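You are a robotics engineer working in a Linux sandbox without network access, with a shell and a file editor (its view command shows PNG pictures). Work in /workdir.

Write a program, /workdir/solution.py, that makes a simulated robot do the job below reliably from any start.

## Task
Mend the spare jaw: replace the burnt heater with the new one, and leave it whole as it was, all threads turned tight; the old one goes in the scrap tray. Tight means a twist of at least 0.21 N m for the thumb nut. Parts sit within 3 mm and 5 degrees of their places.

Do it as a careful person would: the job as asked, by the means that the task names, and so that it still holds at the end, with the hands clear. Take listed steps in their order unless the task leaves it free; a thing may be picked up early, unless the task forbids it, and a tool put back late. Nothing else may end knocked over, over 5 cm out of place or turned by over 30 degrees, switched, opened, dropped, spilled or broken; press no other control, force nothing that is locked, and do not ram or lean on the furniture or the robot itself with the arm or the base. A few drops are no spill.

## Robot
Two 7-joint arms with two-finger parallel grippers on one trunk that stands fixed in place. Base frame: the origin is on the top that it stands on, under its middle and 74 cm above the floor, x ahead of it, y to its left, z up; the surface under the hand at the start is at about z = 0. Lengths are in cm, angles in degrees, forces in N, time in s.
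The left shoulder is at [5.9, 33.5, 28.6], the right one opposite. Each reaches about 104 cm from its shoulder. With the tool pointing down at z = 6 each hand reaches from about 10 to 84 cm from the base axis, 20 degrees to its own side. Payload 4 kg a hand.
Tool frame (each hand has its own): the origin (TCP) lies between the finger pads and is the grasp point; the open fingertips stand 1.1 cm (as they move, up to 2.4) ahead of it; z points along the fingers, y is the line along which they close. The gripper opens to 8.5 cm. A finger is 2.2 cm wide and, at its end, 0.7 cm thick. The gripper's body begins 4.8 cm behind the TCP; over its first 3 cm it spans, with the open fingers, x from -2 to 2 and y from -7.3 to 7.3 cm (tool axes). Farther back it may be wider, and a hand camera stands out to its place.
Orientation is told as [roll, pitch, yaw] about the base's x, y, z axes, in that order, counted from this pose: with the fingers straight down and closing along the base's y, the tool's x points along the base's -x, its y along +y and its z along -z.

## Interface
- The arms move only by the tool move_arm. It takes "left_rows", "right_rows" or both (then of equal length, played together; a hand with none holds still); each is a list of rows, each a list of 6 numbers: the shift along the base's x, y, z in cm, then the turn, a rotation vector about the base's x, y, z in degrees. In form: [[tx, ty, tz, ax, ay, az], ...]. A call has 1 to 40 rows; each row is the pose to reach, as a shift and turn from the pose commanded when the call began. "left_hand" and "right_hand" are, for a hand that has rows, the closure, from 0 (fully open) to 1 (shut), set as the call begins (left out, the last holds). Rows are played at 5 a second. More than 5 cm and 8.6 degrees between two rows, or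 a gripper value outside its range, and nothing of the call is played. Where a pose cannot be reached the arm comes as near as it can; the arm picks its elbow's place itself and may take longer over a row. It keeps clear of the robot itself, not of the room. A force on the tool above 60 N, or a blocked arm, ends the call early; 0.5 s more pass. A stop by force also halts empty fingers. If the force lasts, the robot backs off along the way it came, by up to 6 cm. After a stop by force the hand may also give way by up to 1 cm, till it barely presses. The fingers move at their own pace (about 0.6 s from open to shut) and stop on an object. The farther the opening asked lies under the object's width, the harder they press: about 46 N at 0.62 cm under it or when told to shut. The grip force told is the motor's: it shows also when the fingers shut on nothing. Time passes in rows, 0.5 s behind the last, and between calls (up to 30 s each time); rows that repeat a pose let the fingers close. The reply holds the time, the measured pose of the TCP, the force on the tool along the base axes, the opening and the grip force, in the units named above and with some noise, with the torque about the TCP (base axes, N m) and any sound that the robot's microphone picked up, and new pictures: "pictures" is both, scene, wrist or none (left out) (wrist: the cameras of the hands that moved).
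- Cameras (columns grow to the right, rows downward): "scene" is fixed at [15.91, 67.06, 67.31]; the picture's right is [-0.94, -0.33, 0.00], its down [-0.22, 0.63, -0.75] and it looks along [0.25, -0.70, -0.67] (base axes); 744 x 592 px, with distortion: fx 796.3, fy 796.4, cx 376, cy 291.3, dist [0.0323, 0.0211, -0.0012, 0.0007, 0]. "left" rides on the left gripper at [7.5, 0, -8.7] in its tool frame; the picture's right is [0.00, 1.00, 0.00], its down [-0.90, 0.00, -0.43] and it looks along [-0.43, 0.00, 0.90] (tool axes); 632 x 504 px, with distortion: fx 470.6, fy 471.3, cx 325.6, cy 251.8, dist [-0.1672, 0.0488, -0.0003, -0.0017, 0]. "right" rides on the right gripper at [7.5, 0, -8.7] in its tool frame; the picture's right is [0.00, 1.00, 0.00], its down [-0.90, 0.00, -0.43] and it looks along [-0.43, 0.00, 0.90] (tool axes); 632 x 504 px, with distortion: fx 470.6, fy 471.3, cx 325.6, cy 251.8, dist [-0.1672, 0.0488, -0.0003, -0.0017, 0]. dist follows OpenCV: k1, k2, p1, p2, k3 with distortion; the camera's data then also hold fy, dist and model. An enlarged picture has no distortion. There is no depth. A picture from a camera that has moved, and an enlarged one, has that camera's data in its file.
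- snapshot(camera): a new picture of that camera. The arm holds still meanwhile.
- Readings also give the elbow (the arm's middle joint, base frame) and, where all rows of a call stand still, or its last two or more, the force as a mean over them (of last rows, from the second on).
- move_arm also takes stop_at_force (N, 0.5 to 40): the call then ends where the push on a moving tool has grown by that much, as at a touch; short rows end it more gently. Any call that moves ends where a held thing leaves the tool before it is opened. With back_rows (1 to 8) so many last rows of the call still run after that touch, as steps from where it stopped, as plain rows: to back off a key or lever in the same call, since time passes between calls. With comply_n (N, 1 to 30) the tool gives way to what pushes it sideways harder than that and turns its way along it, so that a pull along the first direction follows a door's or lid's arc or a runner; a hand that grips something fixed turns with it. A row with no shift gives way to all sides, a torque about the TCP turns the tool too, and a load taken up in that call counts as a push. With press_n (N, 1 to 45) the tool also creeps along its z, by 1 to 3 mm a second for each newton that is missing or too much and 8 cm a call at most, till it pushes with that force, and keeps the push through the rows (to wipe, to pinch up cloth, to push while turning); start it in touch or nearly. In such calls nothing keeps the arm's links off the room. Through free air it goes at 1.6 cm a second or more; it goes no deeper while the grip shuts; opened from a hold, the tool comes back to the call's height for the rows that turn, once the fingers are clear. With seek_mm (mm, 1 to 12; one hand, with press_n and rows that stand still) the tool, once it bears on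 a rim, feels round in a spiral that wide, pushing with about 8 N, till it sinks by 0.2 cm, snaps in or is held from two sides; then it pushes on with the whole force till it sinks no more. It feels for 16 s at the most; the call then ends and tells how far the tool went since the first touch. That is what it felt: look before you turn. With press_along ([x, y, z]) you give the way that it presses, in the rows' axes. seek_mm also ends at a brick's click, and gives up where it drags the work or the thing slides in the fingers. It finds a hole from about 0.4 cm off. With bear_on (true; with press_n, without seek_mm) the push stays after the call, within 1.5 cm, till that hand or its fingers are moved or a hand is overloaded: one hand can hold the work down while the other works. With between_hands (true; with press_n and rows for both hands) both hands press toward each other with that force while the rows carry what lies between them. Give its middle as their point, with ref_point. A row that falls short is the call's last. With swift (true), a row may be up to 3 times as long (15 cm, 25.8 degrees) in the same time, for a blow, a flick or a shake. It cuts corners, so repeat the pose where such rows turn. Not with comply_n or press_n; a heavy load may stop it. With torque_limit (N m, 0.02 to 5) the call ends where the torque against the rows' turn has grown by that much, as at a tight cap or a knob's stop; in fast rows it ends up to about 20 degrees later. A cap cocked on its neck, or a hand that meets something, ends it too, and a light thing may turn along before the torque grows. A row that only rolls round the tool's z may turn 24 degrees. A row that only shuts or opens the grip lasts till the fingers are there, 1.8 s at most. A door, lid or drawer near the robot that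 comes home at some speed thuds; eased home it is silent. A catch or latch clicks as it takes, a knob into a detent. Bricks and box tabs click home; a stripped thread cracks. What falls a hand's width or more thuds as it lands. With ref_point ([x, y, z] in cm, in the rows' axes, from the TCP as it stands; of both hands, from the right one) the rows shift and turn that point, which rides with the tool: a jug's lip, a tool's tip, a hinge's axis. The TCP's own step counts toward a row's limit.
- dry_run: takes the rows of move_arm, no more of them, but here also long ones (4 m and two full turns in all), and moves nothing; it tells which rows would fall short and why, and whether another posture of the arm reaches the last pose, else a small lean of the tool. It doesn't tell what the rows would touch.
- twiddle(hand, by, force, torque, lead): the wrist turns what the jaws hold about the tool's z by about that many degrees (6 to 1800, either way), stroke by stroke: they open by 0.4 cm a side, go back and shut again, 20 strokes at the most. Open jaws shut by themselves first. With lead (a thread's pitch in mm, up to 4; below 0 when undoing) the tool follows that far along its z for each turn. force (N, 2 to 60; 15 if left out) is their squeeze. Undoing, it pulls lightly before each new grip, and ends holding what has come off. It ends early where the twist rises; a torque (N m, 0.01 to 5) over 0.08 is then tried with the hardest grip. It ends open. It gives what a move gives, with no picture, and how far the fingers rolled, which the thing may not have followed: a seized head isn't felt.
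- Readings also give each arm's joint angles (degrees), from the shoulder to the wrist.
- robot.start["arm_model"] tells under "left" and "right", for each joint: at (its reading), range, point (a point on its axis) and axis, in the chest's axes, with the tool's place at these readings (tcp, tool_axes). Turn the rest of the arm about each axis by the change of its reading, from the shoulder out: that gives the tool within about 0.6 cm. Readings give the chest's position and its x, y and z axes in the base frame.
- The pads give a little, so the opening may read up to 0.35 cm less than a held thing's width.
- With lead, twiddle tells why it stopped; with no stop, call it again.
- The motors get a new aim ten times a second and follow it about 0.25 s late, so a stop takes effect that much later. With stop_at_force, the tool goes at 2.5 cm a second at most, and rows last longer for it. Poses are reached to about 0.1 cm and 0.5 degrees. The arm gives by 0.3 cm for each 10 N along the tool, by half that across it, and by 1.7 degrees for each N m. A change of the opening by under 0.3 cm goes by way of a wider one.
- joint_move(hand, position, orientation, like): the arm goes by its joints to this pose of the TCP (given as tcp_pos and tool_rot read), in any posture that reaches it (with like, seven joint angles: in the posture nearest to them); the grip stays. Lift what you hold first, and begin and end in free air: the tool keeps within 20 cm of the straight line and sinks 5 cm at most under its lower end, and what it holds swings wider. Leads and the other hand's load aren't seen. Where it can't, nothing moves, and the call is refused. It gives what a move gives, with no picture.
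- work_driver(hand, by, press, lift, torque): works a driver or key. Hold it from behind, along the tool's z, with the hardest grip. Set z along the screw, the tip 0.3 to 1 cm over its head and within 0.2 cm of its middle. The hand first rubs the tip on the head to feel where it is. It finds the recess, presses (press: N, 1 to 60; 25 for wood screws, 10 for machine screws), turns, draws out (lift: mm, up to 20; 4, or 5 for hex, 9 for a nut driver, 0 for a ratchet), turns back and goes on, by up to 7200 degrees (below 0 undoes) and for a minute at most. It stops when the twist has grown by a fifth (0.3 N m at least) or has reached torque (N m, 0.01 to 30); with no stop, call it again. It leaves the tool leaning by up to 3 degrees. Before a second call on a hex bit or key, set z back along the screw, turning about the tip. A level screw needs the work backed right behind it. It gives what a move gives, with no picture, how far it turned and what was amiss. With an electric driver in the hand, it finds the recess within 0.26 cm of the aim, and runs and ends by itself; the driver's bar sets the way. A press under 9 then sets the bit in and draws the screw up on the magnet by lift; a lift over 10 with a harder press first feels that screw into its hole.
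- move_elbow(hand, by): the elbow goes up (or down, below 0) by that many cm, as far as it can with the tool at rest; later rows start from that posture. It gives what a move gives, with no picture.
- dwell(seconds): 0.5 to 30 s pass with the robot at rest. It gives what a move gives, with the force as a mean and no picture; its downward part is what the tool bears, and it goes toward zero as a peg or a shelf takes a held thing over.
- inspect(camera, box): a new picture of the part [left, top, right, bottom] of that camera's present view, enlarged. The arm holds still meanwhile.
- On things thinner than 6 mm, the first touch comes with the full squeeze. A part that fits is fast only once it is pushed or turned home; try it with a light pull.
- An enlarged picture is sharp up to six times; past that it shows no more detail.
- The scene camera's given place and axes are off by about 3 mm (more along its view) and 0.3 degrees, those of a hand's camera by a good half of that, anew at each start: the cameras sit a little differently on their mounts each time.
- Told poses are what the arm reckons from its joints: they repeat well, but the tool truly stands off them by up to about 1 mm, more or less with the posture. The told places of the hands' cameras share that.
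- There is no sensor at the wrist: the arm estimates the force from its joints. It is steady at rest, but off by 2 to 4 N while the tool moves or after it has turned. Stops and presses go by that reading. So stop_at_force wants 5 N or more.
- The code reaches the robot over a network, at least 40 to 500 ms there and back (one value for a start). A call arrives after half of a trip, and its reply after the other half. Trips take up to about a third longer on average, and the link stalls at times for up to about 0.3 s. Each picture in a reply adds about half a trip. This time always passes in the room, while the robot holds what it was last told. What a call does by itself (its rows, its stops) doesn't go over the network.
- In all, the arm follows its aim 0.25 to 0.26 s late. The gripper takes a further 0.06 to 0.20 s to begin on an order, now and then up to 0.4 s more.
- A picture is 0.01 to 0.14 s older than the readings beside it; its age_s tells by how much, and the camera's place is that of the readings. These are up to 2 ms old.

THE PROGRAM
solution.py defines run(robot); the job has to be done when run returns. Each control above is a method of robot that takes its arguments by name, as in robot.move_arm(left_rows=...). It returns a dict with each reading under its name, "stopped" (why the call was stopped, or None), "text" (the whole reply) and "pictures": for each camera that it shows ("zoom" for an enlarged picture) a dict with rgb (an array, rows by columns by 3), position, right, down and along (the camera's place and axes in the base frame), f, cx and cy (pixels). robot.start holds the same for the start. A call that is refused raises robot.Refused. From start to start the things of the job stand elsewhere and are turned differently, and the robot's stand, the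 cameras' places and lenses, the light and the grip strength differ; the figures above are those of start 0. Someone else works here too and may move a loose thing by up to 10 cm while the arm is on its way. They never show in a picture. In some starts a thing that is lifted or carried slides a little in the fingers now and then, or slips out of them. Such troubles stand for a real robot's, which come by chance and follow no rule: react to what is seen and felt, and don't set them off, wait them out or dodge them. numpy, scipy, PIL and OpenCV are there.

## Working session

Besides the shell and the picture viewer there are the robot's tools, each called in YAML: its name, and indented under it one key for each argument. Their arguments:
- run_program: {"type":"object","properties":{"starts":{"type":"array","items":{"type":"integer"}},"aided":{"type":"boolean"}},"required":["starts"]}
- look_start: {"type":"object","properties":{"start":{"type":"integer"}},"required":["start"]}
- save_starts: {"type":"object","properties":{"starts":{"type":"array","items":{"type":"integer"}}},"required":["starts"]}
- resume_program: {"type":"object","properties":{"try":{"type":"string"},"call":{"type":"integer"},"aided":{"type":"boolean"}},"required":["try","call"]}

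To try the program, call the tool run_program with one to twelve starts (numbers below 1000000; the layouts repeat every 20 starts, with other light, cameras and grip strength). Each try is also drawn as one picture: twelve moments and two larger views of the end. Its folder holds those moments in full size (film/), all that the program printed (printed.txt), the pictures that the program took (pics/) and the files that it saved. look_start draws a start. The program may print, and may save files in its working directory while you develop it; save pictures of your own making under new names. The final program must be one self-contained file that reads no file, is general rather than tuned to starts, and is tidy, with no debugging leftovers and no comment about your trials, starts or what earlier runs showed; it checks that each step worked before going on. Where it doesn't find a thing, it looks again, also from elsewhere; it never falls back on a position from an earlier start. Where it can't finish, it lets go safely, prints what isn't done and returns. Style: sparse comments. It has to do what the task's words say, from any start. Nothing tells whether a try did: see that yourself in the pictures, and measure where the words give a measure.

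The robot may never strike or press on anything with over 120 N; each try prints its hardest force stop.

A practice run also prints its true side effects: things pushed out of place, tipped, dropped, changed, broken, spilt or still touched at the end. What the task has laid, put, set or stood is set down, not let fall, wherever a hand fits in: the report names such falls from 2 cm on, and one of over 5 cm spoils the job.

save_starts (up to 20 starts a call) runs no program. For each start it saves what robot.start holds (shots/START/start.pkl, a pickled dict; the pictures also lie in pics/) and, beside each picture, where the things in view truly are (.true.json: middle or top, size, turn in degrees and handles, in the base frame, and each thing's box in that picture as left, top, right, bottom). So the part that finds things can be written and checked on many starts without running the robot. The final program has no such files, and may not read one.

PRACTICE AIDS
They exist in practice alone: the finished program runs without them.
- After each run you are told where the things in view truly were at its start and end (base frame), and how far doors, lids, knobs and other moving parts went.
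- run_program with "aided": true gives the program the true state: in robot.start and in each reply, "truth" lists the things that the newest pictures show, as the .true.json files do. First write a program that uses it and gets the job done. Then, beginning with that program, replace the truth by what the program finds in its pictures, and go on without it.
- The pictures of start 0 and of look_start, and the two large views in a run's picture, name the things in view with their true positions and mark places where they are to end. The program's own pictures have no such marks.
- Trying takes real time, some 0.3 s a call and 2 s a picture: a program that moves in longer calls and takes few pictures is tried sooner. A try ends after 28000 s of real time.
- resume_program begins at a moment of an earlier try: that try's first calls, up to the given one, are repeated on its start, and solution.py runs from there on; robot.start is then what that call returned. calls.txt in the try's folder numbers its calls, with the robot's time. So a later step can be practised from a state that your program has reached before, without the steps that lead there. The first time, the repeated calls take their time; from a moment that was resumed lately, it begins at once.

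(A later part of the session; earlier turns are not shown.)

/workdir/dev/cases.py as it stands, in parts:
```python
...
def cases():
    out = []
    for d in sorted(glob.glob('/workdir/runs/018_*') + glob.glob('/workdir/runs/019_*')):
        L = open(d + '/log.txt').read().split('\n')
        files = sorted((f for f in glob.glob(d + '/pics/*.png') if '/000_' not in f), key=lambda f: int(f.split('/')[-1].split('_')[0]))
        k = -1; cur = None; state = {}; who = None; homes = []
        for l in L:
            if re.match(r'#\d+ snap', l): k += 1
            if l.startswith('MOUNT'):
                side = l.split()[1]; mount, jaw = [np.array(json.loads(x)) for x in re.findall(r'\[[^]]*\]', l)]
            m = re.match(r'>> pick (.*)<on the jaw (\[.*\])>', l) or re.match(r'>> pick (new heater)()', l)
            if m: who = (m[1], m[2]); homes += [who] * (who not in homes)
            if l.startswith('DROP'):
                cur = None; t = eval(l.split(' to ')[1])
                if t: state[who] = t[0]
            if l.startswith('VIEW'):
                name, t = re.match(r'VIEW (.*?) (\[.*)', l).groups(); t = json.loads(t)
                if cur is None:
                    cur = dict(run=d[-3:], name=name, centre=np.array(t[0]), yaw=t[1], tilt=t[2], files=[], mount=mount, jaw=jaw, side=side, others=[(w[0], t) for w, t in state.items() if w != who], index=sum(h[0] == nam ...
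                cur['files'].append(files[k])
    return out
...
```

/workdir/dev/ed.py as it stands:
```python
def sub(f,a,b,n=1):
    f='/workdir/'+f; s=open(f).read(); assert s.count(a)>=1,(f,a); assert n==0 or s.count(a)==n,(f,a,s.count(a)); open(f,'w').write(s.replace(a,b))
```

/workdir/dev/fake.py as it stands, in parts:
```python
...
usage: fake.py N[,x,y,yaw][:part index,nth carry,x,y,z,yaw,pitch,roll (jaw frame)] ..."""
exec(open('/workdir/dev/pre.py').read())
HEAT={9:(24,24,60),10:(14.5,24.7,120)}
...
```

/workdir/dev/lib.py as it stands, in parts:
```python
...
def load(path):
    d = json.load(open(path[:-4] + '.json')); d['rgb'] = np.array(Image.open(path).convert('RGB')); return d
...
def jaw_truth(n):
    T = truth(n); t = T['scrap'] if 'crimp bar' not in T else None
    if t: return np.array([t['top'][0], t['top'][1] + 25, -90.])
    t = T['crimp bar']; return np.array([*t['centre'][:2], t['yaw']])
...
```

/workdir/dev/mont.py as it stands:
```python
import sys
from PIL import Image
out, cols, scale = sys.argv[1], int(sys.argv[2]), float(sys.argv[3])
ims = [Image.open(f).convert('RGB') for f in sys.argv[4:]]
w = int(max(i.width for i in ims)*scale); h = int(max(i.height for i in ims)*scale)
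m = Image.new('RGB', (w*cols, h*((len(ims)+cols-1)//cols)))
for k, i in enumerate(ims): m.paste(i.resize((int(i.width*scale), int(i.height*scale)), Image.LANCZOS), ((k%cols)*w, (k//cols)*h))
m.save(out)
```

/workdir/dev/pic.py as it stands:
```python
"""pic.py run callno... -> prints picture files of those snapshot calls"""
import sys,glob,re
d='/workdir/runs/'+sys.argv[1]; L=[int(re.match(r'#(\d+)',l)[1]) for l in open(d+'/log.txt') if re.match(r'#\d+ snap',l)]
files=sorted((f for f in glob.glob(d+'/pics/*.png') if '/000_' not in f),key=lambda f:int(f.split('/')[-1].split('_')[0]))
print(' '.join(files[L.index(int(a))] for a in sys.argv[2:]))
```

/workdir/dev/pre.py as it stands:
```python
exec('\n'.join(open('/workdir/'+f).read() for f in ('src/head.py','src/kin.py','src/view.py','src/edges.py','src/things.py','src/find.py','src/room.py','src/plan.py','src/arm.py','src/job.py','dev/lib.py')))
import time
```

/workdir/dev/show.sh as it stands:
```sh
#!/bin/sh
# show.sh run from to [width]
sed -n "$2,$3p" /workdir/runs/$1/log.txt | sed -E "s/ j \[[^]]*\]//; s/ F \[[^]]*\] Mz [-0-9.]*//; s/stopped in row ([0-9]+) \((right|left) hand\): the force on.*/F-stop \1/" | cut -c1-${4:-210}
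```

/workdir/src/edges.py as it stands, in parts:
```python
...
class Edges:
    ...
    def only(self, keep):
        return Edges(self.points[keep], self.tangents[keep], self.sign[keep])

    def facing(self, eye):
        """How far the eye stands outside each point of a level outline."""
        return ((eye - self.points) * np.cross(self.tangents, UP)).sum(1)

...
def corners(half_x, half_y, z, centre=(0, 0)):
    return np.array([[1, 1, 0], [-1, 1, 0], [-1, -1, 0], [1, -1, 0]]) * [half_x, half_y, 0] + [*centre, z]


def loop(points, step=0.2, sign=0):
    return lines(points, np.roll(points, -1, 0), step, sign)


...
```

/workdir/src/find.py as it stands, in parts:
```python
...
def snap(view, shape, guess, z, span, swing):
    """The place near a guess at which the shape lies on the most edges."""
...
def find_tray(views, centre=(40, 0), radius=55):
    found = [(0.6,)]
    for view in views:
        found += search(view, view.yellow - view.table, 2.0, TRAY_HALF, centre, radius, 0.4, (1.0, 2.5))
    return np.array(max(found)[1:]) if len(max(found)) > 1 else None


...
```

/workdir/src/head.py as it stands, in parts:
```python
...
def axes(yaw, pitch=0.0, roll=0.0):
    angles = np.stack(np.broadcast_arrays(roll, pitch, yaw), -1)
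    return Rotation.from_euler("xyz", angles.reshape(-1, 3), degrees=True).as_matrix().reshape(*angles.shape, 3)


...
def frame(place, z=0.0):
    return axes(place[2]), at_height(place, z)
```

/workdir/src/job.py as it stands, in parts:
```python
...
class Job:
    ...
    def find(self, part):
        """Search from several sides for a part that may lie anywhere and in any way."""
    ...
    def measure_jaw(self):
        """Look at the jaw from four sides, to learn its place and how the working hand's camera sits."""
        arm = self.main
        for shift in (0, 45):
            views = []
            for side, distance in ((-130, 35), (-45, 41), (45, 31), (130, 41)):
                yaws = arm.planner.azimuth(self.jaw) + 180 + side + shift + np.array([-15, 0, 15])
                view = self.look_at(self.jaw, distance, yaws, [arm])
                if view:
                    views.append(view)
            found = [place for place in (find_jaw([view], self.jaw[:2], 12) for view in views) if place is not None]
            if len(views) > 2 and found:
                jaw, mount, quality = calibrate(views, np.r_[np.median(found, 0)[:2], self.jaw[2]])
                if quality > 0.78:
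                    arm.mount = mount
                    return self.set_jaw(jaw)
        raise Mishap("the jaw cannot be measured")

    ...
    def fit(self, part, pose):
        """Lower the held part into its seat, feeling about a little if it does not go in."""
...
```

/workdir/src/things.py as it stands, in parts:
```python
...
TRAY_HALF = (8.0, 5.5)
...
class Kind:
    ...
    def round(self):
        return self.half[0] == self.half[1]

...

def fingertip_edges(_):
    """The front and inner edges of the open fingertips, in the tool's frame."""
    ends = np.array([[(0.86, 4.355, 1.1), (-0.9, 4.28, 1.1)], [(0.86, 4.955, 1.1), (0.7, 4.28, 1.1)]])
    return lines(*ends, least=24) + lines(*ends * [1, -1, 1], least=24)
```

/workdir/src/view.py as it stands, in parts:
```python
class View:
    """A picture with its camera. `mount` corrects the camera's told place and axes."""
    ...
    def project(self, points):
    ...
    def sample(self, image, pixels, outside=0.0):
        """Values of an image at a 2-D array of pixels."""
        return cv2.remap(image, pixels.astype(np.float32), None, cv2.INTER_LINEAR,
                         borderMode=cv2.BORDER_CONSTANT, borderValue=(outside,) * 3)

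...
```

```bash
cd /workdir && n=$(grep -n "^thumb nut: it is no" runs/023_start617/log.txt | cut -d: -f1); dev/show.sh 023_start617 $((n-10)) $((n+110)) 220 | grep -vE "= plan|part_cand"
```

```text
  = fit_part thumb nut [31.1, 7.97, 0.0] 0.80 -> ([30.95, 7.96, 0.0] 1.00) 
  = sight thumb nut<on the bench [30.95, 7.96, 0.8, 209.99, 0.0]> [30.97, 7.94] 12.00 -> True 
#307 t636 mo l 1  [30.98, 7.95, 6.99] [0.1, -0.2, -150.0] w 4.11 
>> close_on thumb nut<on the bench [30.95, 7.96, 0.8, 209.99, 0.0]> [30.95, 7.96, 2.55, 209.99, 0.0]
#308 t637 mo l 1  [30.98, 7.95, 6.98] [0.1, -0.2, -150.0] w 4.11 
#309 t640 mo l 12 {'_force': 9} [30.92, 7.95, 2.58] [0.0, -0.2, -150.0] w 4.11 
#310 t641 mo l 1  [30.98, 7.93, 2.56] [0.1, -0.2, -150.0] w 4.11 
#311 t642 mo l 1 {'t_hand': 1.0} [30.99, 7.93, 2.57] [-0.4, 0.1, -150.0] w 2.89 
#312 t644 mo l 3  [30.92, 7.93, 6.96] [-0.1, 0.0, -150.0] w 0.0 
thumb nut: it is no longer in the fingers
#313 t645 mo l 1 {'t_hand': 0.86} [30.94, 7.94, 6.95] [-0.1, 0.0, -150.0] w 1.2 
#314 t646 mo l 6  [30.94, 7.98, 12.43] [0.0, 0.0, -150.0] w 1.2 
>> pick thumb nut<lost [30.92, 7.93, 0.8, 209.99, 0.0]> on the jaw
>> find thumb nut<lost [30.92, 7.93, 0.8, 209.99, 0.0]>
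#316 t648 mo l 4 {'t_hand': 0.0} [34.35, 7.98, 19.57] [0.0, 0.3, 179.8] w 8.53 
  = approach 61 8.60 -> Plan(left 3.1 None [34.4, 7.9, 19.5, 180.0, 0.0]) 
#317 snap left TRUTH ('thumb ', [30.0, 8.0, 0.8], -57.0, 0)
#319 t652 mo l 12 {'t_hand': 0.0} [30.81, 7.88, 19.54] [-0.2, 0.1, 86.1] w 8.53 
#320 t655 mo l 11 {'t_hand': 0.0} [27.45, 7.9, 19.53] [-0.3, 0.1, 0.2] w 8.53 
  = approach 54 8.60 -> Plan(left 4.8 None [27.5, 7.9, 19.5, -0.0, 0.0]) 
#321 snap left 
#323 t658 mo l 8 {'t_hand': 0.0} [29.2, 4.86, 19.54] [0.3, 0.1, 60.4] w 8.53 
  = approach 47 8.60 -> Plan(left 1.7 None [29.2, 4.9, 19.5, 60.0, 0.0]) 
#324 snap left 
  = locate 3 thumb nut [30.92, 7.93] 14.00 -> (([29.94, 8.02, 0.84, -6.64, 0.5, -0.0] 0.95) ([29.94, 8.02, 0.84, 6.92, 0.04, -0.0] 0.94) ([29.95, 8.02, 0.84, 171.85, 0.27, 0.0] 0.94) ([29.94, 8.02, 0.84, -5.85, 0.19, -0.
  = settle thumb nut [29.94, 8.02, 0.84, -6.64, 0.5, -0.0] -> (thumb nut [29.94, 8.02, 0.84, -6.64, 0.0]) 
#326 t669 mo l 2 {'t_hand': 0.51} [29.89, 8.02, 12.39] [-0.2, -0.1, 53.2] w 4.11 
  = approach 64 4.20 -> Plan(left 8.2 None [29.9, 8.0, 7.0, 53.4, 0.0]) 
>> close_on thumb nut<astray [29.94, 8.02, 0.84, 53.36, 0.0]> [29.94, 8.02, 2.59, 53.36, 0.0]
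#327 t670 mo l 2  [29.97, 8.03, 6.96] [-0.1, -0.1, 53.3] w 4.11 
#328 t673 mo l 11 {'_force': 9} [29.97, 8.04, 2.59] [-0.1, -0.1, 53.2] w 4.11 
#329 t674 mo l 1 {'t_hand': 1.0} [29.97, 8.04, 2.62] [-0.2, -0.1, 53.2] w 2.89 
#330 t677 mo l 9  [29.94, 8.06, 7.01] [-0.1, -0.1, 53.2] w 2.89 
#331 t678 mo l 3  [29.91, 8.04, 12.45] [-0.2, 0.0, 53.3] w 2.89 
  = approach () -> None 
#333 t680 mo l 3  [33.02, -0.05, 12.41] [0.0, 0.2, 30.1] w 2.89 
  = approach 31 -> Plan(left 6.9 None [33.0, 0.0, 2.6, 30.0, 0.0]) 
>> set_down thumb nut<in the hand [29.94, 8.02, 0.84, 53.36, 0.0]> on the bench [33.0, 0.0, 2.55, 29.99, 0.0]
#334 snap left TRUTH ('thumb ', [33.0, -0.1, 10.6], -81.0, 1)
  = fit_held thumb nut [33.01, -0.07, 10.67] -> ([0.05, -0.01, -0.02, 0.34, -0.0] 0.98) 
#335 t682 mo l 3  [33.02, 0.02, 3.68] [0.0, 0.3, 30.2] w 2.89 
#336 t685 mo l 9 {'_force': 7} [32.96, 0.03, 2.61] [0.0, 0.3, 30.2] w 2.89 !! F-stop 9
#337 t686 mo l 3 {'_force': 7} [32.99, -0.04, 2.63] [0.0, 0.3, 30.2] w 2.89 !! F-stop 3
#338 t688 mo l 1 {'t_hand': 0.51} [32.99, -0.04, 2.63] [0.0, 0.3, 30.2] w 4.16 
#339 t689 mo l 3  [33.01, -0.01, 12.43] [-0.1, 0.3, 30.2] w 4.16 
>> find thumb nut<on the bench [33.0, 0.0, 0.8, 29.99, 0.0]>
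#341 t690 mo l 2 {'t_hand': 0.0} [30.0, -1.77, 19.55] [0.1, 0.0, 30.1] w 8.53 
  = approach 49 8.60 -> Plan(left 1.1 None [30.0, -1.7, 19.5, 30.1, 0.0]) 
#342 snap left TRUTH ('thumb ', [33.0, -0.1, 0.8], -81.0, 0)
#344 t694 mo l 12 {'t_hand': 0.0} [32.19, 1.51, 19.77] [0.3, 15.2, 120.2] w 8.53 
  = approach 19 8.60 -> Plan(left 5.7 None [32.1, 1.5, 19.8, 120.1, 15.0]) 
#345 snap left 
#347 t699 mo l 19 {'t_hand': 0.0} [32.93, 3.46, 19.55] [0.2, -0.1, -89.9] w 8.53 
  = approach 59 8.60 -> Plan(left 8.7 None [33.0, 3.5, 19.5, 270.1, 0.0]) 
#348 snap left 
  = locate 3 thumb nut [33.0, 0.0] 14.00 -> (([32.95, -0.05, 0.81, 108.82, 0.53, -0.0] 0.93) ([32.94, -0.04, 0.82, -6.72, 0.16, 0.0] 0.93) ([32.94, -0.05, 0.81, 50.87, 0.58, 0.0] 0.93) ([32.96, -0.04, 0.81, 185.94, 0.88,
  = settle thumb nut [32.95, -0.05, 0.81, 108.82, 0.53, -0.0] -> (thumb nut [32.95, -0.05, 0.81, 108.82, 0.0]) 
>> pick thumb nut<on the bench [32.95, -0.05, 0.8, 108.82, 0.0]> on the jaw
#350 t711 mo l 6 {'t_hand': 0.51} [32.95, 0.02, 12.33] [0.1, 0.0, -131.4] w 4.11 
  = approach 32 4.20 -> Plan(left 5.8 None [32.9, -0.0, 7.0, 228.8, 0.0]) 
#351 snap left 
  = fit_part thumb nut [32.98, -0.02, 0.0] 0.80 -> ([32.93, -0.05, 0.0] 1.00) 
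  = sight thumb nut<on the bench [32.93, -0.05, 0.8, 228.82, 0.0]> [32.95, -0.05] 12.00 -> True 
#352 t712 mo l 2  [32.92, -0.09, 6.86] [0.1, 0.0, -131.3] w 4.11 
#353 snap left 
  = fit_part thumb nut [33.06, -0.02, 0.0] 0.80 -> ([32.95, -0.1, 0.0] 0.99) 
  = sight thumb nut<on the bench [32.95, -0.1, 0.8, 228.82, 0.0]> [32.93, -0.05] 12.00 -> True 
#354 t713 mo l 1  [32.92, -0.08, 6.9] [0.2, 0.0, -131.3] w 4.11 
>> close_on thumb nut<on the bench [32.95, -0.1, 0.8, 228.82, 0.0]> [32.95, -0.1, 2.55, 228.82, 0.0]
#355 t714 mo l 1  [32.92, -0.08, 6.9] [0.2, 0.0, -131.3] w 4.11 
#356 t717 mo l 11 {'_force': 9} [32.95, -0.1, 2.55] [-0.2, -0.4, -131.3] w 4.11 
#357 t718 mo l 1  [32.96, -0.1, 2.58] [-0.2, -0.4, -131.3] w 4.11 
#358 t719 mo l 1 {'t_hand': 1.0} [32.96, -0.11, 2.58] [-0.2, -0.4, -131.3] w 2.89 
#359 t721 mo l 3  [32.95, -0.1, 7.02] [-0.2, -0.3, -131.3] w 2.89 
#360 t722 mo l 3  [33.0, -0.09, 12.4] [-0.3, 0.0, -131.3] w 2.89 
#362 t724 mo l 4  [21.46, -3.74, 12.46] [0.1, 0.2, -150.0] w 2.89 
  = approach 6 -> Plan(left 4.3 None [21.5, -3.8, 10.0, 210.0, 0.0]) 
>> fit thumb nut<in the hand [32.95, -0.1, 0.8, 228.82, 0.0]> [21.47, -3.75, 8.2, 209.99, 0.0]
#363 snap left TRUTH ('thumb ', [21.5, -3.8, 10.7], -99.0, 0)
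  = fit_held thumb nut [21.36, -3.77, 10.71] -> ([-0.11, -0.01, 0.05, 0.56, -0.0] 0.85) 
#364 t725 mo l 1  [21.48, -3.75, 12.43] [-0.1, 0.0, -149.9] w 2.89 
#365 t726 mo l 1  [21.42, -3.81, 11.36] [-0.1, 0.0, -149.8] w 2.89 
#366 t729 mo l 13 {'_force': 6} [21.42, -3.8, 10.72] [-0.1, 0.0, -149.9] w 2.89 !! F-stop 11
#367 t730 mo l 6 {'_force': 6} [21.42, -3.8, 10.72] [-0.1, 0.0, -149.9] w 2.89 !! F-stop 5
#368 t734 mo l 16  [21.59, -3.69, 10.65] [0.0, -0.3, 34.0] w 2.89 
#369 t736 mo l 3  [21.58, -3.69, 10.65] [-0.1, -0.3, 34.0] w 2.89 
#370 t737 mo l 3  [21.58, -3.69, 10.65] [-0.1, -0.4, 34.0] w 2.89 
  = is_caught 0.60 -> True 
>> tighten thumb nut<in the hand [32.95, -0.1, 0.8, 228.82, 0.0]> [21.47, -3.75, 8.2, 209.99, 0.0]
#371 t738 mo l 1 {'t_hand': 0.51} [21.58, -3.69, 10.65] [-0.1, -0.3, 33.9] w 4.16 
#372 t743 mo l 19 {'t_hand': 0.56} [21.47, -3.77, 10.64] [0.3, 0.1, -149.7] w 3.77 
#373 t744 mo l 1 {'t_hand': 1.0} [21.47, -3.75, 10.62] [0.2, 0.1, -149.9] w 2.83 
#374 t748 mo l 16 {'_limit': 0.25} [21.53, -3.74, 10.54] [0.1, -0.3, 33.7] w 2.83 
#375 t753 mo l 19 {'t_hand': 0.56} [21.49, -3.74, 10.58] [0.0, -0.2, -149.9] w 3.8 
#376 t754 mo l 1 {'t_hand': 1.0} [21.51, -3.75, 10.59] [0.1, -0.1, -149.9] w 2.81 
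#377 t756 mo l 16 {'_limit': 0.25} [21.51, -3.74, 10.57] [0.1, -0.1, 169.6] w 2.81 !! stopped in row 5 (left hand): the torque grew by the amount asked; the commanded pose is now the measured one
#378 t762 tw l 0 {'by': 45, 'force': 30, 'lead': 1.25, 'torque': 0.33} [21.53, -3.73, 10.56] [0.1, -0.1, 124.5] w 4.21 !! fingers rolled: 45.0 | strokes: 1
#379 t765 mo l 12 {'t_hand': 0.56} [21.46, -3.74, 10.47] [0.1, 0.2, -149.7] w 3.8 
#380 t766 mo l 1 {'t_hand': 1.0} [21.46, -3.78, 10.52] [0.1, 0.2, -149.8] w 2.83 
#381 t770 mo l 16 {'_limit': 0.25} [21.55, -3.71, 10.46] [0.0, -0.2, 34.0] w 2.83 
#382 t775 mo l 19 {'t_hand': 0.56} [21.39, -3.78, 10.45] [0.1, -0.2, -149.6] w 3.8 
#383 t776 mo l 1 {'t_hand': 1.0} [21.41, -3.81, 10.47] [0.1, -0.1, -149.8] w 2.89 
#384 t780 mo l 16 {'_limit': 0.25} [21.6, -3.66, 10.42] [0.0, -0.3, 34.0] w 2.89 
#385 t785 mo l 19 {'t_hand': 0.56} [21.46, -3.77, 10.41] [0.2, 0.1, -149.8] w 3.72 
```

```bash
cd /workdir && cat dev/lib.py | head -60; for r in 023_start604 023_start606 023_start617; do n=$(grep -n ">> set_down burnt" runs/$r/log.txt | head -1 | cut -d: -f1); m=$(grep -n "find_tray 1" runs/$r/log.txt | cut -d: -f1); a=$(sed -n "$((n+1))p" runs/$r/log.txt | sed -E 's/#([0-9]+).*/\1/'); b=$(sed -n "$((m-1))p" runs/$r/log.txt | sed -E 's/#([0-9]+).*/\1/'); python dev/pic.py $r $a $b; done > /tmp/files; cat /tmp/files; python dev/mont.py /tmp/m.png 2 1 $(cat /tmp/files)
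```

```text
import json, glob, os, pickle, sys, re
from PIL import Image
def load(path):
    d = json.load(open(path[:-4] + '.json')); d['rgb'] = np.array(Image.open(path).convert('RGB')); return d
def truth(n):
    T = {}
    for c in ('scene', 'left', 'right'):
        for t in json.load(open(f'/workdir/shots/{n % 20}/pics/000_{c}.true.json'))['things']: T.setdefault(t['name'], t)
    return T
def jaw_truth(n):
    T = truth(n); t = T['scrap'] if 'crimp bar' not in T else None
    if t: return np.array([t['top'][0], t['top'][1] + 25, -90.])
    t = T['crimp bar']; return np.array([*t['centre'][:2], t['yaw']])
def tile(ims, cols, out):
    h = max(i.shape[0] for i in ims); w = max(i.shape[1] for i in ims)
    m = np.zeros((h * ((len(ims) + cols - 1) // cols), w * cols, 3), np.uint8)
    for k, i in enumerate(ims):
        i = np.clip(i, 0, 255).astype(np.uint8)
        if i.ndim == 2: i = np.dstack([i] * 3)
        m[k // cols * h:k // cols * h + i.shape[0], k % cols * w:k % cols * w + i.shape[1]] = i
    Image.fromarray(m).save(out)
np.set_printoptions(precision=2, suppress=True, linewidth=170)
/workdir/runs/023_start604/pics/211_right.png /workdir/runs/023_start604/pics/271_right.png
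/workdir/runs/023_start606/pics/211_right.png /workdir/runs/023_start606/pics/222_right.png
/workdir/runs/023_start617/pics/217_left.png /workdir/runs/023_start617/pics/224_left.png
```

View /tmp/m.png

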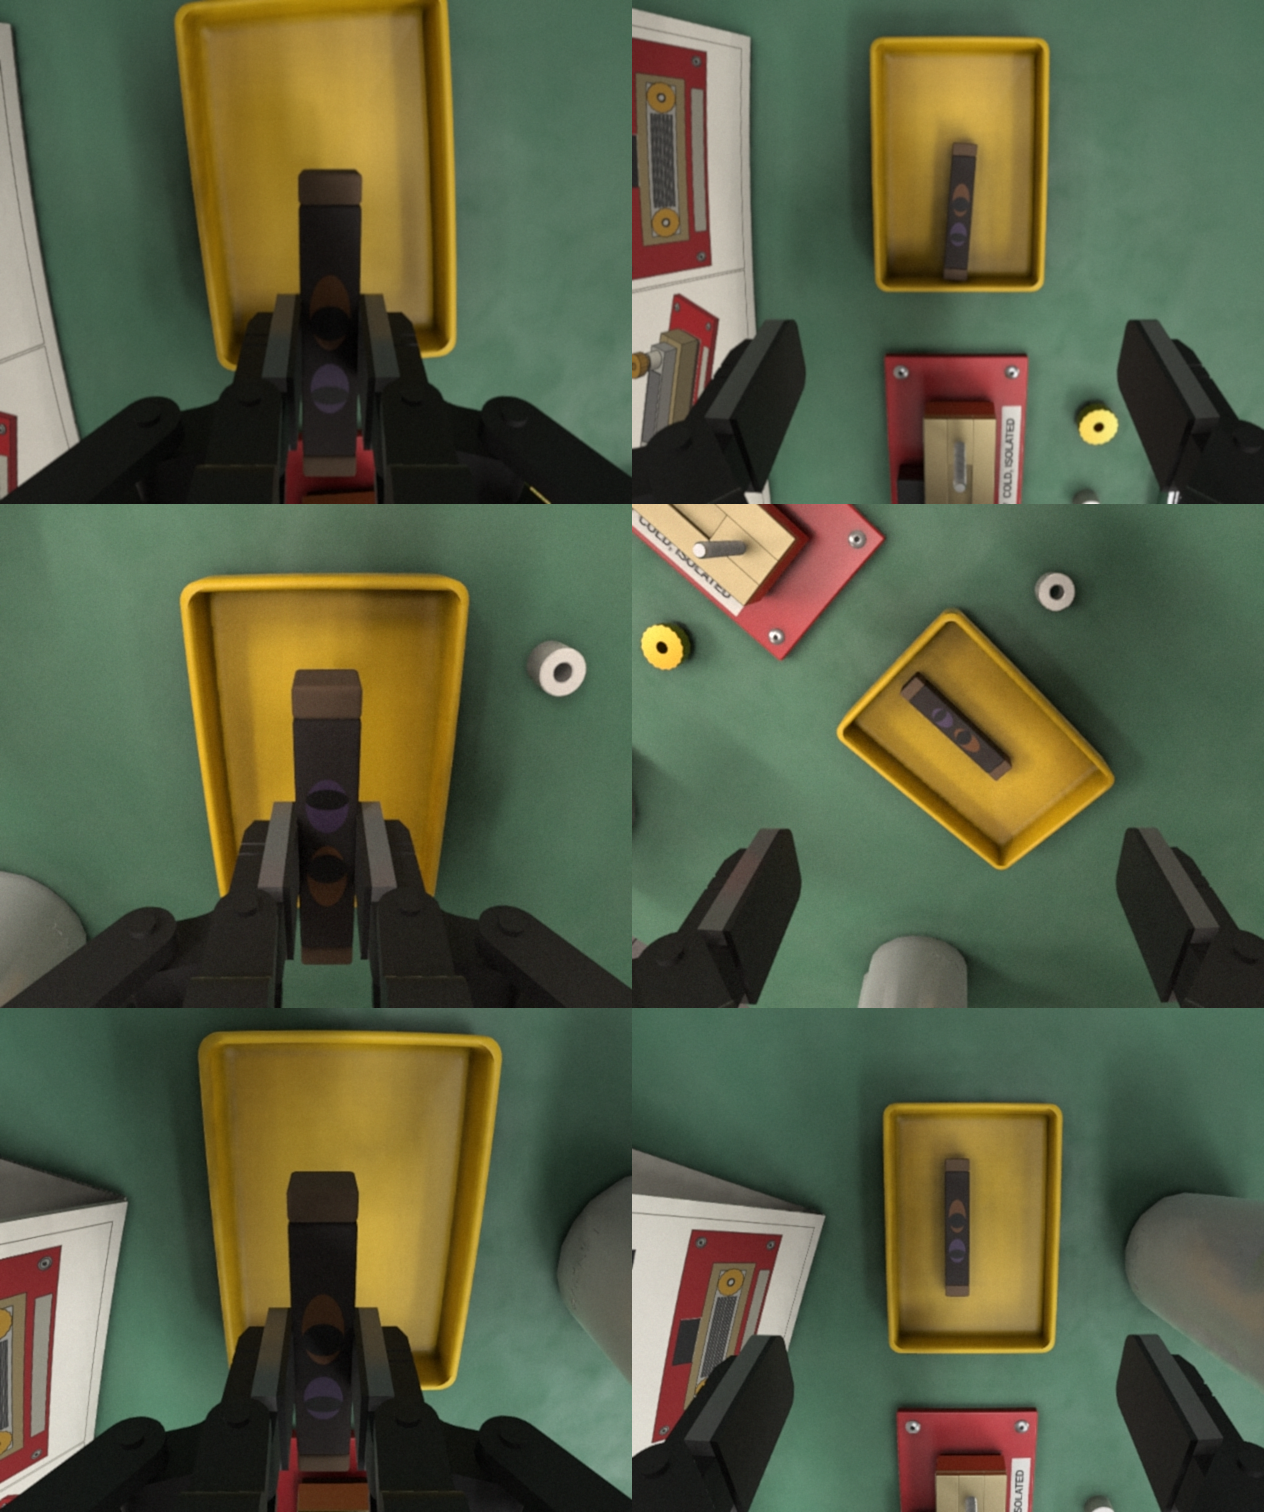

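```bash
cd /workdir && cat dev/ed.py dev/pre.py; python - <<'P'
exec(open('/workdir/dev/ed.py').read())
sub('src/things.py', '''def fingertip_edges(_):''', '''def tray_edges(eye):
    """The outer edge of the tray's rim, where it stands out against the bench."""
    rim = loop(corners(*TRAY_HALF, 2.8), 0.3, sign=-1)
    return rim.only(rim.facing(eye) < 0)


def fingertip_edges(_):''')
sub('src/find.py', '''    found = [(0.6,)]
    for view in views:
        found += search(view, view.yellow - view.table, 2.0, TRAY_HALF, centre, radius, 0.4, (1.0, 2.5))
    return np.array(max(found)[1:]) if len(max(found)) > 1 else None
''', '''    fits = [(None, 1.0)]
    for view in views:
        for score, *guess in search(view, view.yellow - view.table, 2.0, TRAY_HALF, centre, radius, 0.4, (1, 2.5))[:1]:
            start = snap(view, tray_edges, np.array(guess), 0.0, 1.5, 5)
            target = (view, tray_edges, lambda values, _: frame(values))
            place, quality = fit_edges([target], start, np.array([1, 1, 3]), (8, 4, 2), 1.5)
            fits.append((place, (score > 0.5) * (score + quality)))
    return max(fits, key=lambda fit: fit[1])[0]
''')
P
cat > /tmp/tt.py <<'P'
exec(open('/workdir/dev/pre.py').read())
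import subprocess
_fe = fit_edges
def fit_edges(*a):
    r = _fe(*a); print('     fit', r[0], '%.2f' % r[1], end=''); return r
_s = search
def search(*a):
    r = _s(*a); print('   s', np.round(r[0], 2) if r else None, end=''); return r
for d in sorted(glob.glob('/workdir/runs/02[23]_*')):
    L = open(d + '/log.txt').read().split('\n')
    snaps = [int(re.match(r'#(\d+)', l)[1]) for l in L if re.match(r'#\d+ snap', l)]
    files = sorted((f for f in glob.glob(d + '/pics/*.png') if '/000_' not in f), key=lambda f: int(f.split('/')[-1].split('_')[0]))
    pic = lambda l: files[snaps.index(int(re.match(r'#(\d+)', l)[1]))]
    n = next(i for i, l in enumerate(L) if l.startswith('>> set_down burnt')); m = next(i for i, l in enumerate(L) if 'find_tray 1' in l)
    mount = np.array(eval(re.search(r'-> \(\[.*?\] (\[.*?\])', next(l for l in L if '= calibrate' in l))[1]))
    print(d[-8:])
    V = [View(load(f), None, 8.5 if 'scene' not in f else None) for f in files[:5]]
    r = find_tray(V); print('\n  survey', r)
    print('\n  carry', find_tray([View(load(pic(L[n + 1])), mount, 1.6)], r[:2], 15))
    print('\n  after', find_tray([View(load(pic(L[m - 1])), mount, 8.5)], r[:2], 15))
P
OMP_NUM_THREADS=1 python /tmp/tt.py 2>&1 | cut -c1-330 | grep -v '^$' | head -100
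```

```text
def sub(f,a,b,n=1):
    f='/workdir/'+f; s=open(f).read(); assert s.count(a)>=1,(f,a); assert n==0 or s.count(a)==n,(f,a,s.count(a)); open(f,'w').write(s.replace(a,b))
exec('\n'.join(open('/workdir/'+f).read() for f in ('src/head.py','src/kin.py','src/view.py','src/edges.py','src/things.py','src/find.py','src/room.py','src/plan.py','src/arm.py','src/job.py','dev/lib.py')))
import time
start305
   s [  0.92  22.1  -25.5   90.  ]     fit [ 22.32 -25.78  89.85] 1.00   s [  0.92  22.1  -24.7   90.  ]     fit [ 21.43 -24.85  90.19] 0.99   s [  0.67  21.7  -23.9   85.  ]     fit [ 21.54 -22.55  90.23] 0.82   s [ 0.35 22.1   3.3  90.  ]     fit [22.62  2.75 90.06] 0.85   s None
  survey [ 22.32 -25.78  89.85]
   s [  0.54  22.82 -26.48   0.  ]     fit [ 24.01 -26.4   -0.02] 0.40
  carry None
   s [  0.84  21.22 -24.88  90.  ]     fit [ 21.52 -25.02  90.01] 0.95
  after [ 21.52 -25.02  90.01]
start313
   s [  0.42  28.5  -28.7    0.  ]     fit [ 29.4  -27.53  -0.12] 0.43   s [  0.97  26.5  -25.1   90.  ]     fit [ 26.46 -25.09  89.86] 0.99   s [  0.61  26.1  -24.3   90.  ]     fit [ 26.56 -24.3   89.7 ] 0.89   s [ 0.38 26.9   3.3  90.  ]     fit [27.35  2.75 89.89] 0.70   s [  0.47  24.1  -21.5    0.  ]     fit [ 23.87 -21.35
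  survey [ 26.46 -25.09  89.86]
   s [  0.53  25.76 -26.59   0.  ]     fit [ 24.07 -26.44   0.13] 0.37
  carry None
   s [  0.81  26.56 -24.99  90.  ]     fit [ 26.45 -24.9   90.16] 0.95
  after [ 26.45 -24.9   90.16]
start301
   s [  0.68  25.3  -17.9    0.  ]     fit [ 23.77 -17.72  -0.29] 0.76   s [  1.   26.5 -20.3  90. ]     fit [ 26.45 -20.39  89.93] 0.98   s [  0.83  26.1  -19.5   85.  ]     fit [ 26.22 -18.    90.02] 0.60   s [ 0.42 26.9   8.1  90.  ]     fit [27.48  7.92 89.93] 0.98   s [  0.65  26.9  -19.1   90.  ]     fit [ 26.76 -17.9   90
  survey [ 26.45 -20.39  89.93]
   s [  0.56  24.55 -17.09   0.  ]     fit [ 24.05 -16.64   0.2 ] 0.30
  carry None
   s [  0.95  26.55 -20.29  90.  ]     fit [ 26.49 -20.05  90.04] 0.66
  after [ 26.49 -20.05  90.04]
start315
   s [  1.   26.1 -25.1  90. ]     fit [ 25.92 -25.16  89.68] 1.00   s [  0.98  26.5  -25.1   90.  ]     fit [ 26.54 -25.22  90.08] 0.98   s [  0.61  26.1  -23.9   90.  ]     fit [ 26.5  -23.45  90.03] 0.83   s [ 0.38 26.9   3.3  90.  ]     fit [27.57  2.82 90.03] 0.52   s [  0.49  24.5  -21.5    0.  ]     fit [ 24.13 -21.5    0
  survey [ 25.92 -25.16  89.68]
   s [  0.52  26.42 -25.06  85.  ]     fit [ 26.55 -25.09  90.01] 0.59
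  carry [ 26.55 -25.09  90.01]
   s [  0.9   26.82 -25.06  90.  ]     fit [ 26.42 -25.1   89.86] 0.95
  after [ 26.42 -25.1   89.86]
start604
   s None   s [ 0.41 52.1  -2.7   0.  ]     fit [53.6  -2.01 -0.55] 0.56   s None   s [ 0.3  9.3 32.1 90. ]     fit [10.5 31.2 85. ] 0.00   s [  0.83  78.9   -3.5  175.  ]     fit [ 78.9   -3.67 179.45] 0.57
  survey [ 78.9   -3.67 179.45]
   s [ 0.52 80.6  -3.17  5.  ]     fit [79.4  -3.28  0.42] 0.39
  carry None
   s [ 0.85 79.8  -3.17  0.  ]     fit [80.16 -3.3  -0.19] 0.51
  after [80.16 -3.3  -0.19]
start606
   s [  0.82  26.9  -21.5   90.  ]     fit [ 26.89 -20.53  90.21] 1.00   s [  0.98  26.5  -20.3   90.  ]     fit [ 26.4  -20.18  90.02] 0.98   s [  0.83  26.1  -19.1   90.  ]     fit [ 26.41 -17.9   90.17] 0.61   s [ 0.43 26.9   7.3  90.  ]     fit [27.54  7.68 90.02] 0.97   s [  0.64  26.9  -19.1   90.  ]     fit [ 26.6  -18.05
  survey [ 26.4  -20.18  90.02]
   s [  0.56  24.5  -17.28   0.  ]     fit [ 24.01 -16.53   0.14] 0.32
  carry None
   s [  0.93  26.5  -20.08  90.  ]     fit [ 26.45 -20.07  90.06] 0.95
  after [ 26.45 -20.07  90.06]
start607
   s [  0.99  31.7  -29.5   90.  ]     fit [ 31.58 -29.33  89.62] 0.99   s [  0.98  31.7  -29.1   90.  ]     fit [ 31.66 -29.3   90.1 ] 0.97   s [ 0.43 32.1  -7.9  90.  ]     fit [32.91 -7.51 89.97] 0.97   s [ 0.3 31.7 -1.5 90. ]     fit [31.12 -2.13 90.13] 0.63   s [  0.44  31.7  -28.3   90.  ]     fit [ 31.27 -26.8   90.06] 0.
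  survey [ 31.58 -29.33  89.62]
   s [  0.59  30.48 -28.43   0.  ]     fit [ 29.01 -27.68  -0.11] 0.34
  carry None
   s [  0.91  31.28 -30.03  90.  ]     fit [ 31.41 -29.97  89.8 ] 0.95
  after [ 31.41 -29.97  89.8 ]
start609
   s [  0.95  32.1  -24.3   90.  ]     fit [ 32.31 -24.69  89.98] 1.00   s [  0.98  31.3  -24.7   90.  ]     fit [ 31.38 -24.9   89.9 ] 0.98   s [  0.58  31.3  -23.9   90.  ]     fit [ 31.45 -22.7   90.03] 0.79   s [ 0.37 31.7   3.3  90.  ]     fit [32.34  2.85 89.84] 0.60   s [  0.61  31.7  -23.9   90.  ]     fit [ 31.44 -22.55
  survey [ 31.38 -24.9   89.9 ]
   s [  0.57  33.08 -23.6    0.  ]     fit [ 33.95 -23.15  -0.08] 0.36
  carry None
   s [  0.9   31.08 -25.2   90.  ]     fit [ 31.44 -25.02  89.93] 0.95
  after [ 31.44 -25.02  89.93]
start610
   s [  1.   26.9 -15.9  90. ]     fit [ 26.74 -15.73  89.61] 0.98   s [  1.   26.5 -15.5  90. ]     fit [ 26.25 -15.48  90.06] 0.98   s [  0.99  26.5  -15.1   90.  ]     fit [ 26.24 -15.33  90.14] 0.98   s [ 0.44 26.9  12.9  90.  ]     fit [27.41 12.6  89.99] 0.89   s [  0.78  26.9  -15.1   90.  ]     fit [ 26.59 -15.48  90.11]
  survey [ 26.25 -15.48  90.06]
   s [  0.55  26.35 -14.58  85.  ]     fit [ 26.34 -13.53  90.08] 0.41
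  carry None
   s [  0.88  26.35 -14.98  85.  ]     fit [ 26.37 -15.    89.94] 0.95
  after [ 26.37 -15.    89.94]
start611
   s [  0.82  25.7  -18.7   90.  ]     fit [ 25.56 -17.76  89.6 ] 1.00   s [  1.   26.9 -19.9  90. ]     fit [ 26.63 -19.86  90.08] 0.97   s [  0.84  26.5  -19.5   85.  ]     fit [ 26.68 -18.1   90.1 ] 0.60   s [ 0.44 26.9   7.7  90.  ]     fit [27.52  7.66 90.12] 0.97   s [  0.65  26.9  -19.1   90.  ]     fit [ 26.57 -17.75  90
  survey [ 26.63 -19.86  90.08]
   s [  0.54  26.33 -19.76  90.  ]     fit [ 26.56 -19.33  90.  ] 0.43
  carry None
   s [  0.92  26.73 -20.16  90.  ]     fit [ 26.56 -20.04  90.14] 0.95
  after [ 26.56 -20.04  90.14]
start612
   s [  0.79  26.5  -21.9   90.  ]     fit [ 26.39 -20.82  89.65] 0.91   s [  1.   26.5 -19.9  90. ]     fit [ 26.62 -19.94  89.9 ] 0.97   s [  0.83  26.1  -19.1   90.  ]     fit [ 26.5  -17.92  89.99] 0.60   s [ 0.41 26.9   8.1  90.  ]     fit [27.54  7.76 89.94] 0.97   s [  0.65  26.9  -19.1   90.  ]     fit [ 26.63 -17.6   90
  survey [ 26.62 -19.94  89.9 ]
   s [  0.56  28.32 -17.04   0.  ]     fit [ 28.92 -17.21   0.1 ] 0.35
  carry None
   s [  0.92  26.72 -19.84  90.  ]     fit [ 26.51 -20.    90.07] 0.95
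  after [ 26.51 -20.    90.07]
start614
   s [ 0.82 79.7  -3.1   5.  ]     fit [78.94 -3.02  0.31] 1.00   s [ 0.43 51.3  -2.7   0.  ]     fit [52.56 -1.9  -0.12] 0.57   s None   s [ 0.3  9.3 31.7 90. ]     fit [10.8 31.1 85. ] 0.00   s [  0.84  78.9   -3.5  175.  ]     fit [ 78.    -3.4  179.81] 0.53
  survey [78.94 -3.02  0.31]
   s [ 0.53 80.64 -3.32  5.  ]     fit [79.89 -3.4   0.58] 0.51
  carry [79.89 -3.4   0.58]
   s [ 0.87 79.84 -3.32  0.  ]     fit [79.79 -3.34 -0.07] 0.61
  after [79.79 -3.34 -0.07]
start617
   s [  0.76  20.9  -39.9   90.  ]     fit [ 20.84 -36.63  89.64] 1.00   s [  0.9  21.3 -35.1  90. ]     fit [ 20.97 -35.29  89.91] 0.98   s [ 0.41 22.5  -6.7  95.  ]     fit [22.99 -8.06 89.79] 0.48   s [ 0.3  8.9 32.1 90. ]     fit [ 7.4 30.6 92. ] 0.00   s None
  survey [ 20.97 -35.29  89.91]
   s [  0.51  21.47 -33.99  95.  ]     fit [ 21.5  -35.34  90.77] 0.31
  carry None
   s [  0.82  21.47 -34.79  90.  ]     fit [ 21.46 -35.06  90.04] 0.64
  after [ 21.46 -35.06  90.04]
start618
   s [  0.57  27.3  -29.5   90.  ]     fit [ 26.78 -28.9   90.01] 0.52   s [  0.97  26.5  -29.5   90.  ]     fit [ 26.41 -29.84  90.05] 1.00   s [ 0.44 27.3  -7.9  90.  ]     fit [27.99 -7.43 90.12] 0.97   s None   s None
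  survey [ 26.41 -29.84  90.05]
   s [  0.52  26.51 -32.14  95.  ]     fit [ 26.53 -31.38  90.79] 0.48
  carry None
   s [  0.89  26.91 -29.74  90.  ]     fit [ 26.46 -29.97  89.98] 0.95
  after [ 26.46 -29.97  89.98]
```

```bash
cd /workdir && cat > /tmp/tt2.py <<'P'
exec(open('/workdir/dev/pre.py').read())
ims = []
for d in sorted(glob.glob('/workdir/runs/02[23]_*')):
    L = open(d + '/log.txt').read().split('\n')
    snaps = [int(re.match(r'#(\d+)', l)[1]) for l in L if re.match(r'#\d+ snap', l)]
    files = sorted((f for f in glob.glob(d + '/pics/*.png') if '/000_' not in f), key=lambda f: int(f.split('/')[-1].split('_')[0]))
    pic = lambda l: files[snaps.index(int(re.match(r'#(\d+)', l)[1]))]
    m = next(i for i, l in enumerate(L) if 'find_tray 1' in l)
    mount = np.array(eval(re.search(r'-> \(\[.*?\] (\[.*?\])', next(l for l in L if '= calibrate' in l))[1]))
    v = View(load(pic(L[m - 1])), mount, 8.5)
    j = jaw_truth(int(d[-3:])); t = j + axes(j[2])[:, 0] * 25
    rot, origin = frame(t)
    # outermost yellow at height 2.8 on each side
    out = []
    for ax, s in product((0, 1), (1, -1)):
        r = np.arange(TRAY_HALF[ax] - 1, TRAY_HALF[ax] + 1.5, 0.02)
        p = np.zeros((5, len(r), 3)); p[..., ax] = s * r; p[..., 1 - ax] = np.linspace(-3, 3, 5)[:, None]; p[..., 2] = 2.8
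        c = v.sample(v.smooth, v.project(p @ rot.T + origin)); c = (c[..., 0] - c[..., 1]).mean(0)
        out.append(r[np.diff(c).argmin()])
    print(d[-3:], np.round(out, 2), v.position - origin)
P
OMP_NUM_THREADS=1 python /tmp/tt2.py
```

```text
305 [8.12 7.98 5.82 5.46] [ 8.93 -9.02 30.48]
313 [7.98 8.1  5.72 5.56] [ 8.33 -8.69 30.79]
301 [8.04 8.56 5.58 5.52] [-0.11 14.01 30.54]
315 [8.16 7.92 5.96 5.58] [11.35 -0.2  30.26]
604 [8.14 7.98 5.82 5.3 ] [ 0.29  0.46 32.7 ]
606 [8.06 8.2  5.76 5.52] [ 8.47 10.34 30.65]
607 [8.   8.08 5.58 5.54] [12.21  0.72 30.97]
609 [8.04 8.02 5.98 5.56] [11.85  0.25 30.83]
610 [8.04 8.02 6.38 5.64] [11.84  1.65 30.18]
611 [8.02 8.22 5.9  5.44] [ 8.88 10.73 30.72]
612 [8.   8.28 5.82 5.46] [ 8.39 10.89 30.9 ]
614 [7.8  8.32 5.66 5.42] [ 0.34  0.42 32.65]
617 [8.06 8.06 5.52 5.54] [ 0.93 -3.65 32.37]
618 [8.   8.04 5.6  5.48] [11.86  0.73 30.47]
```

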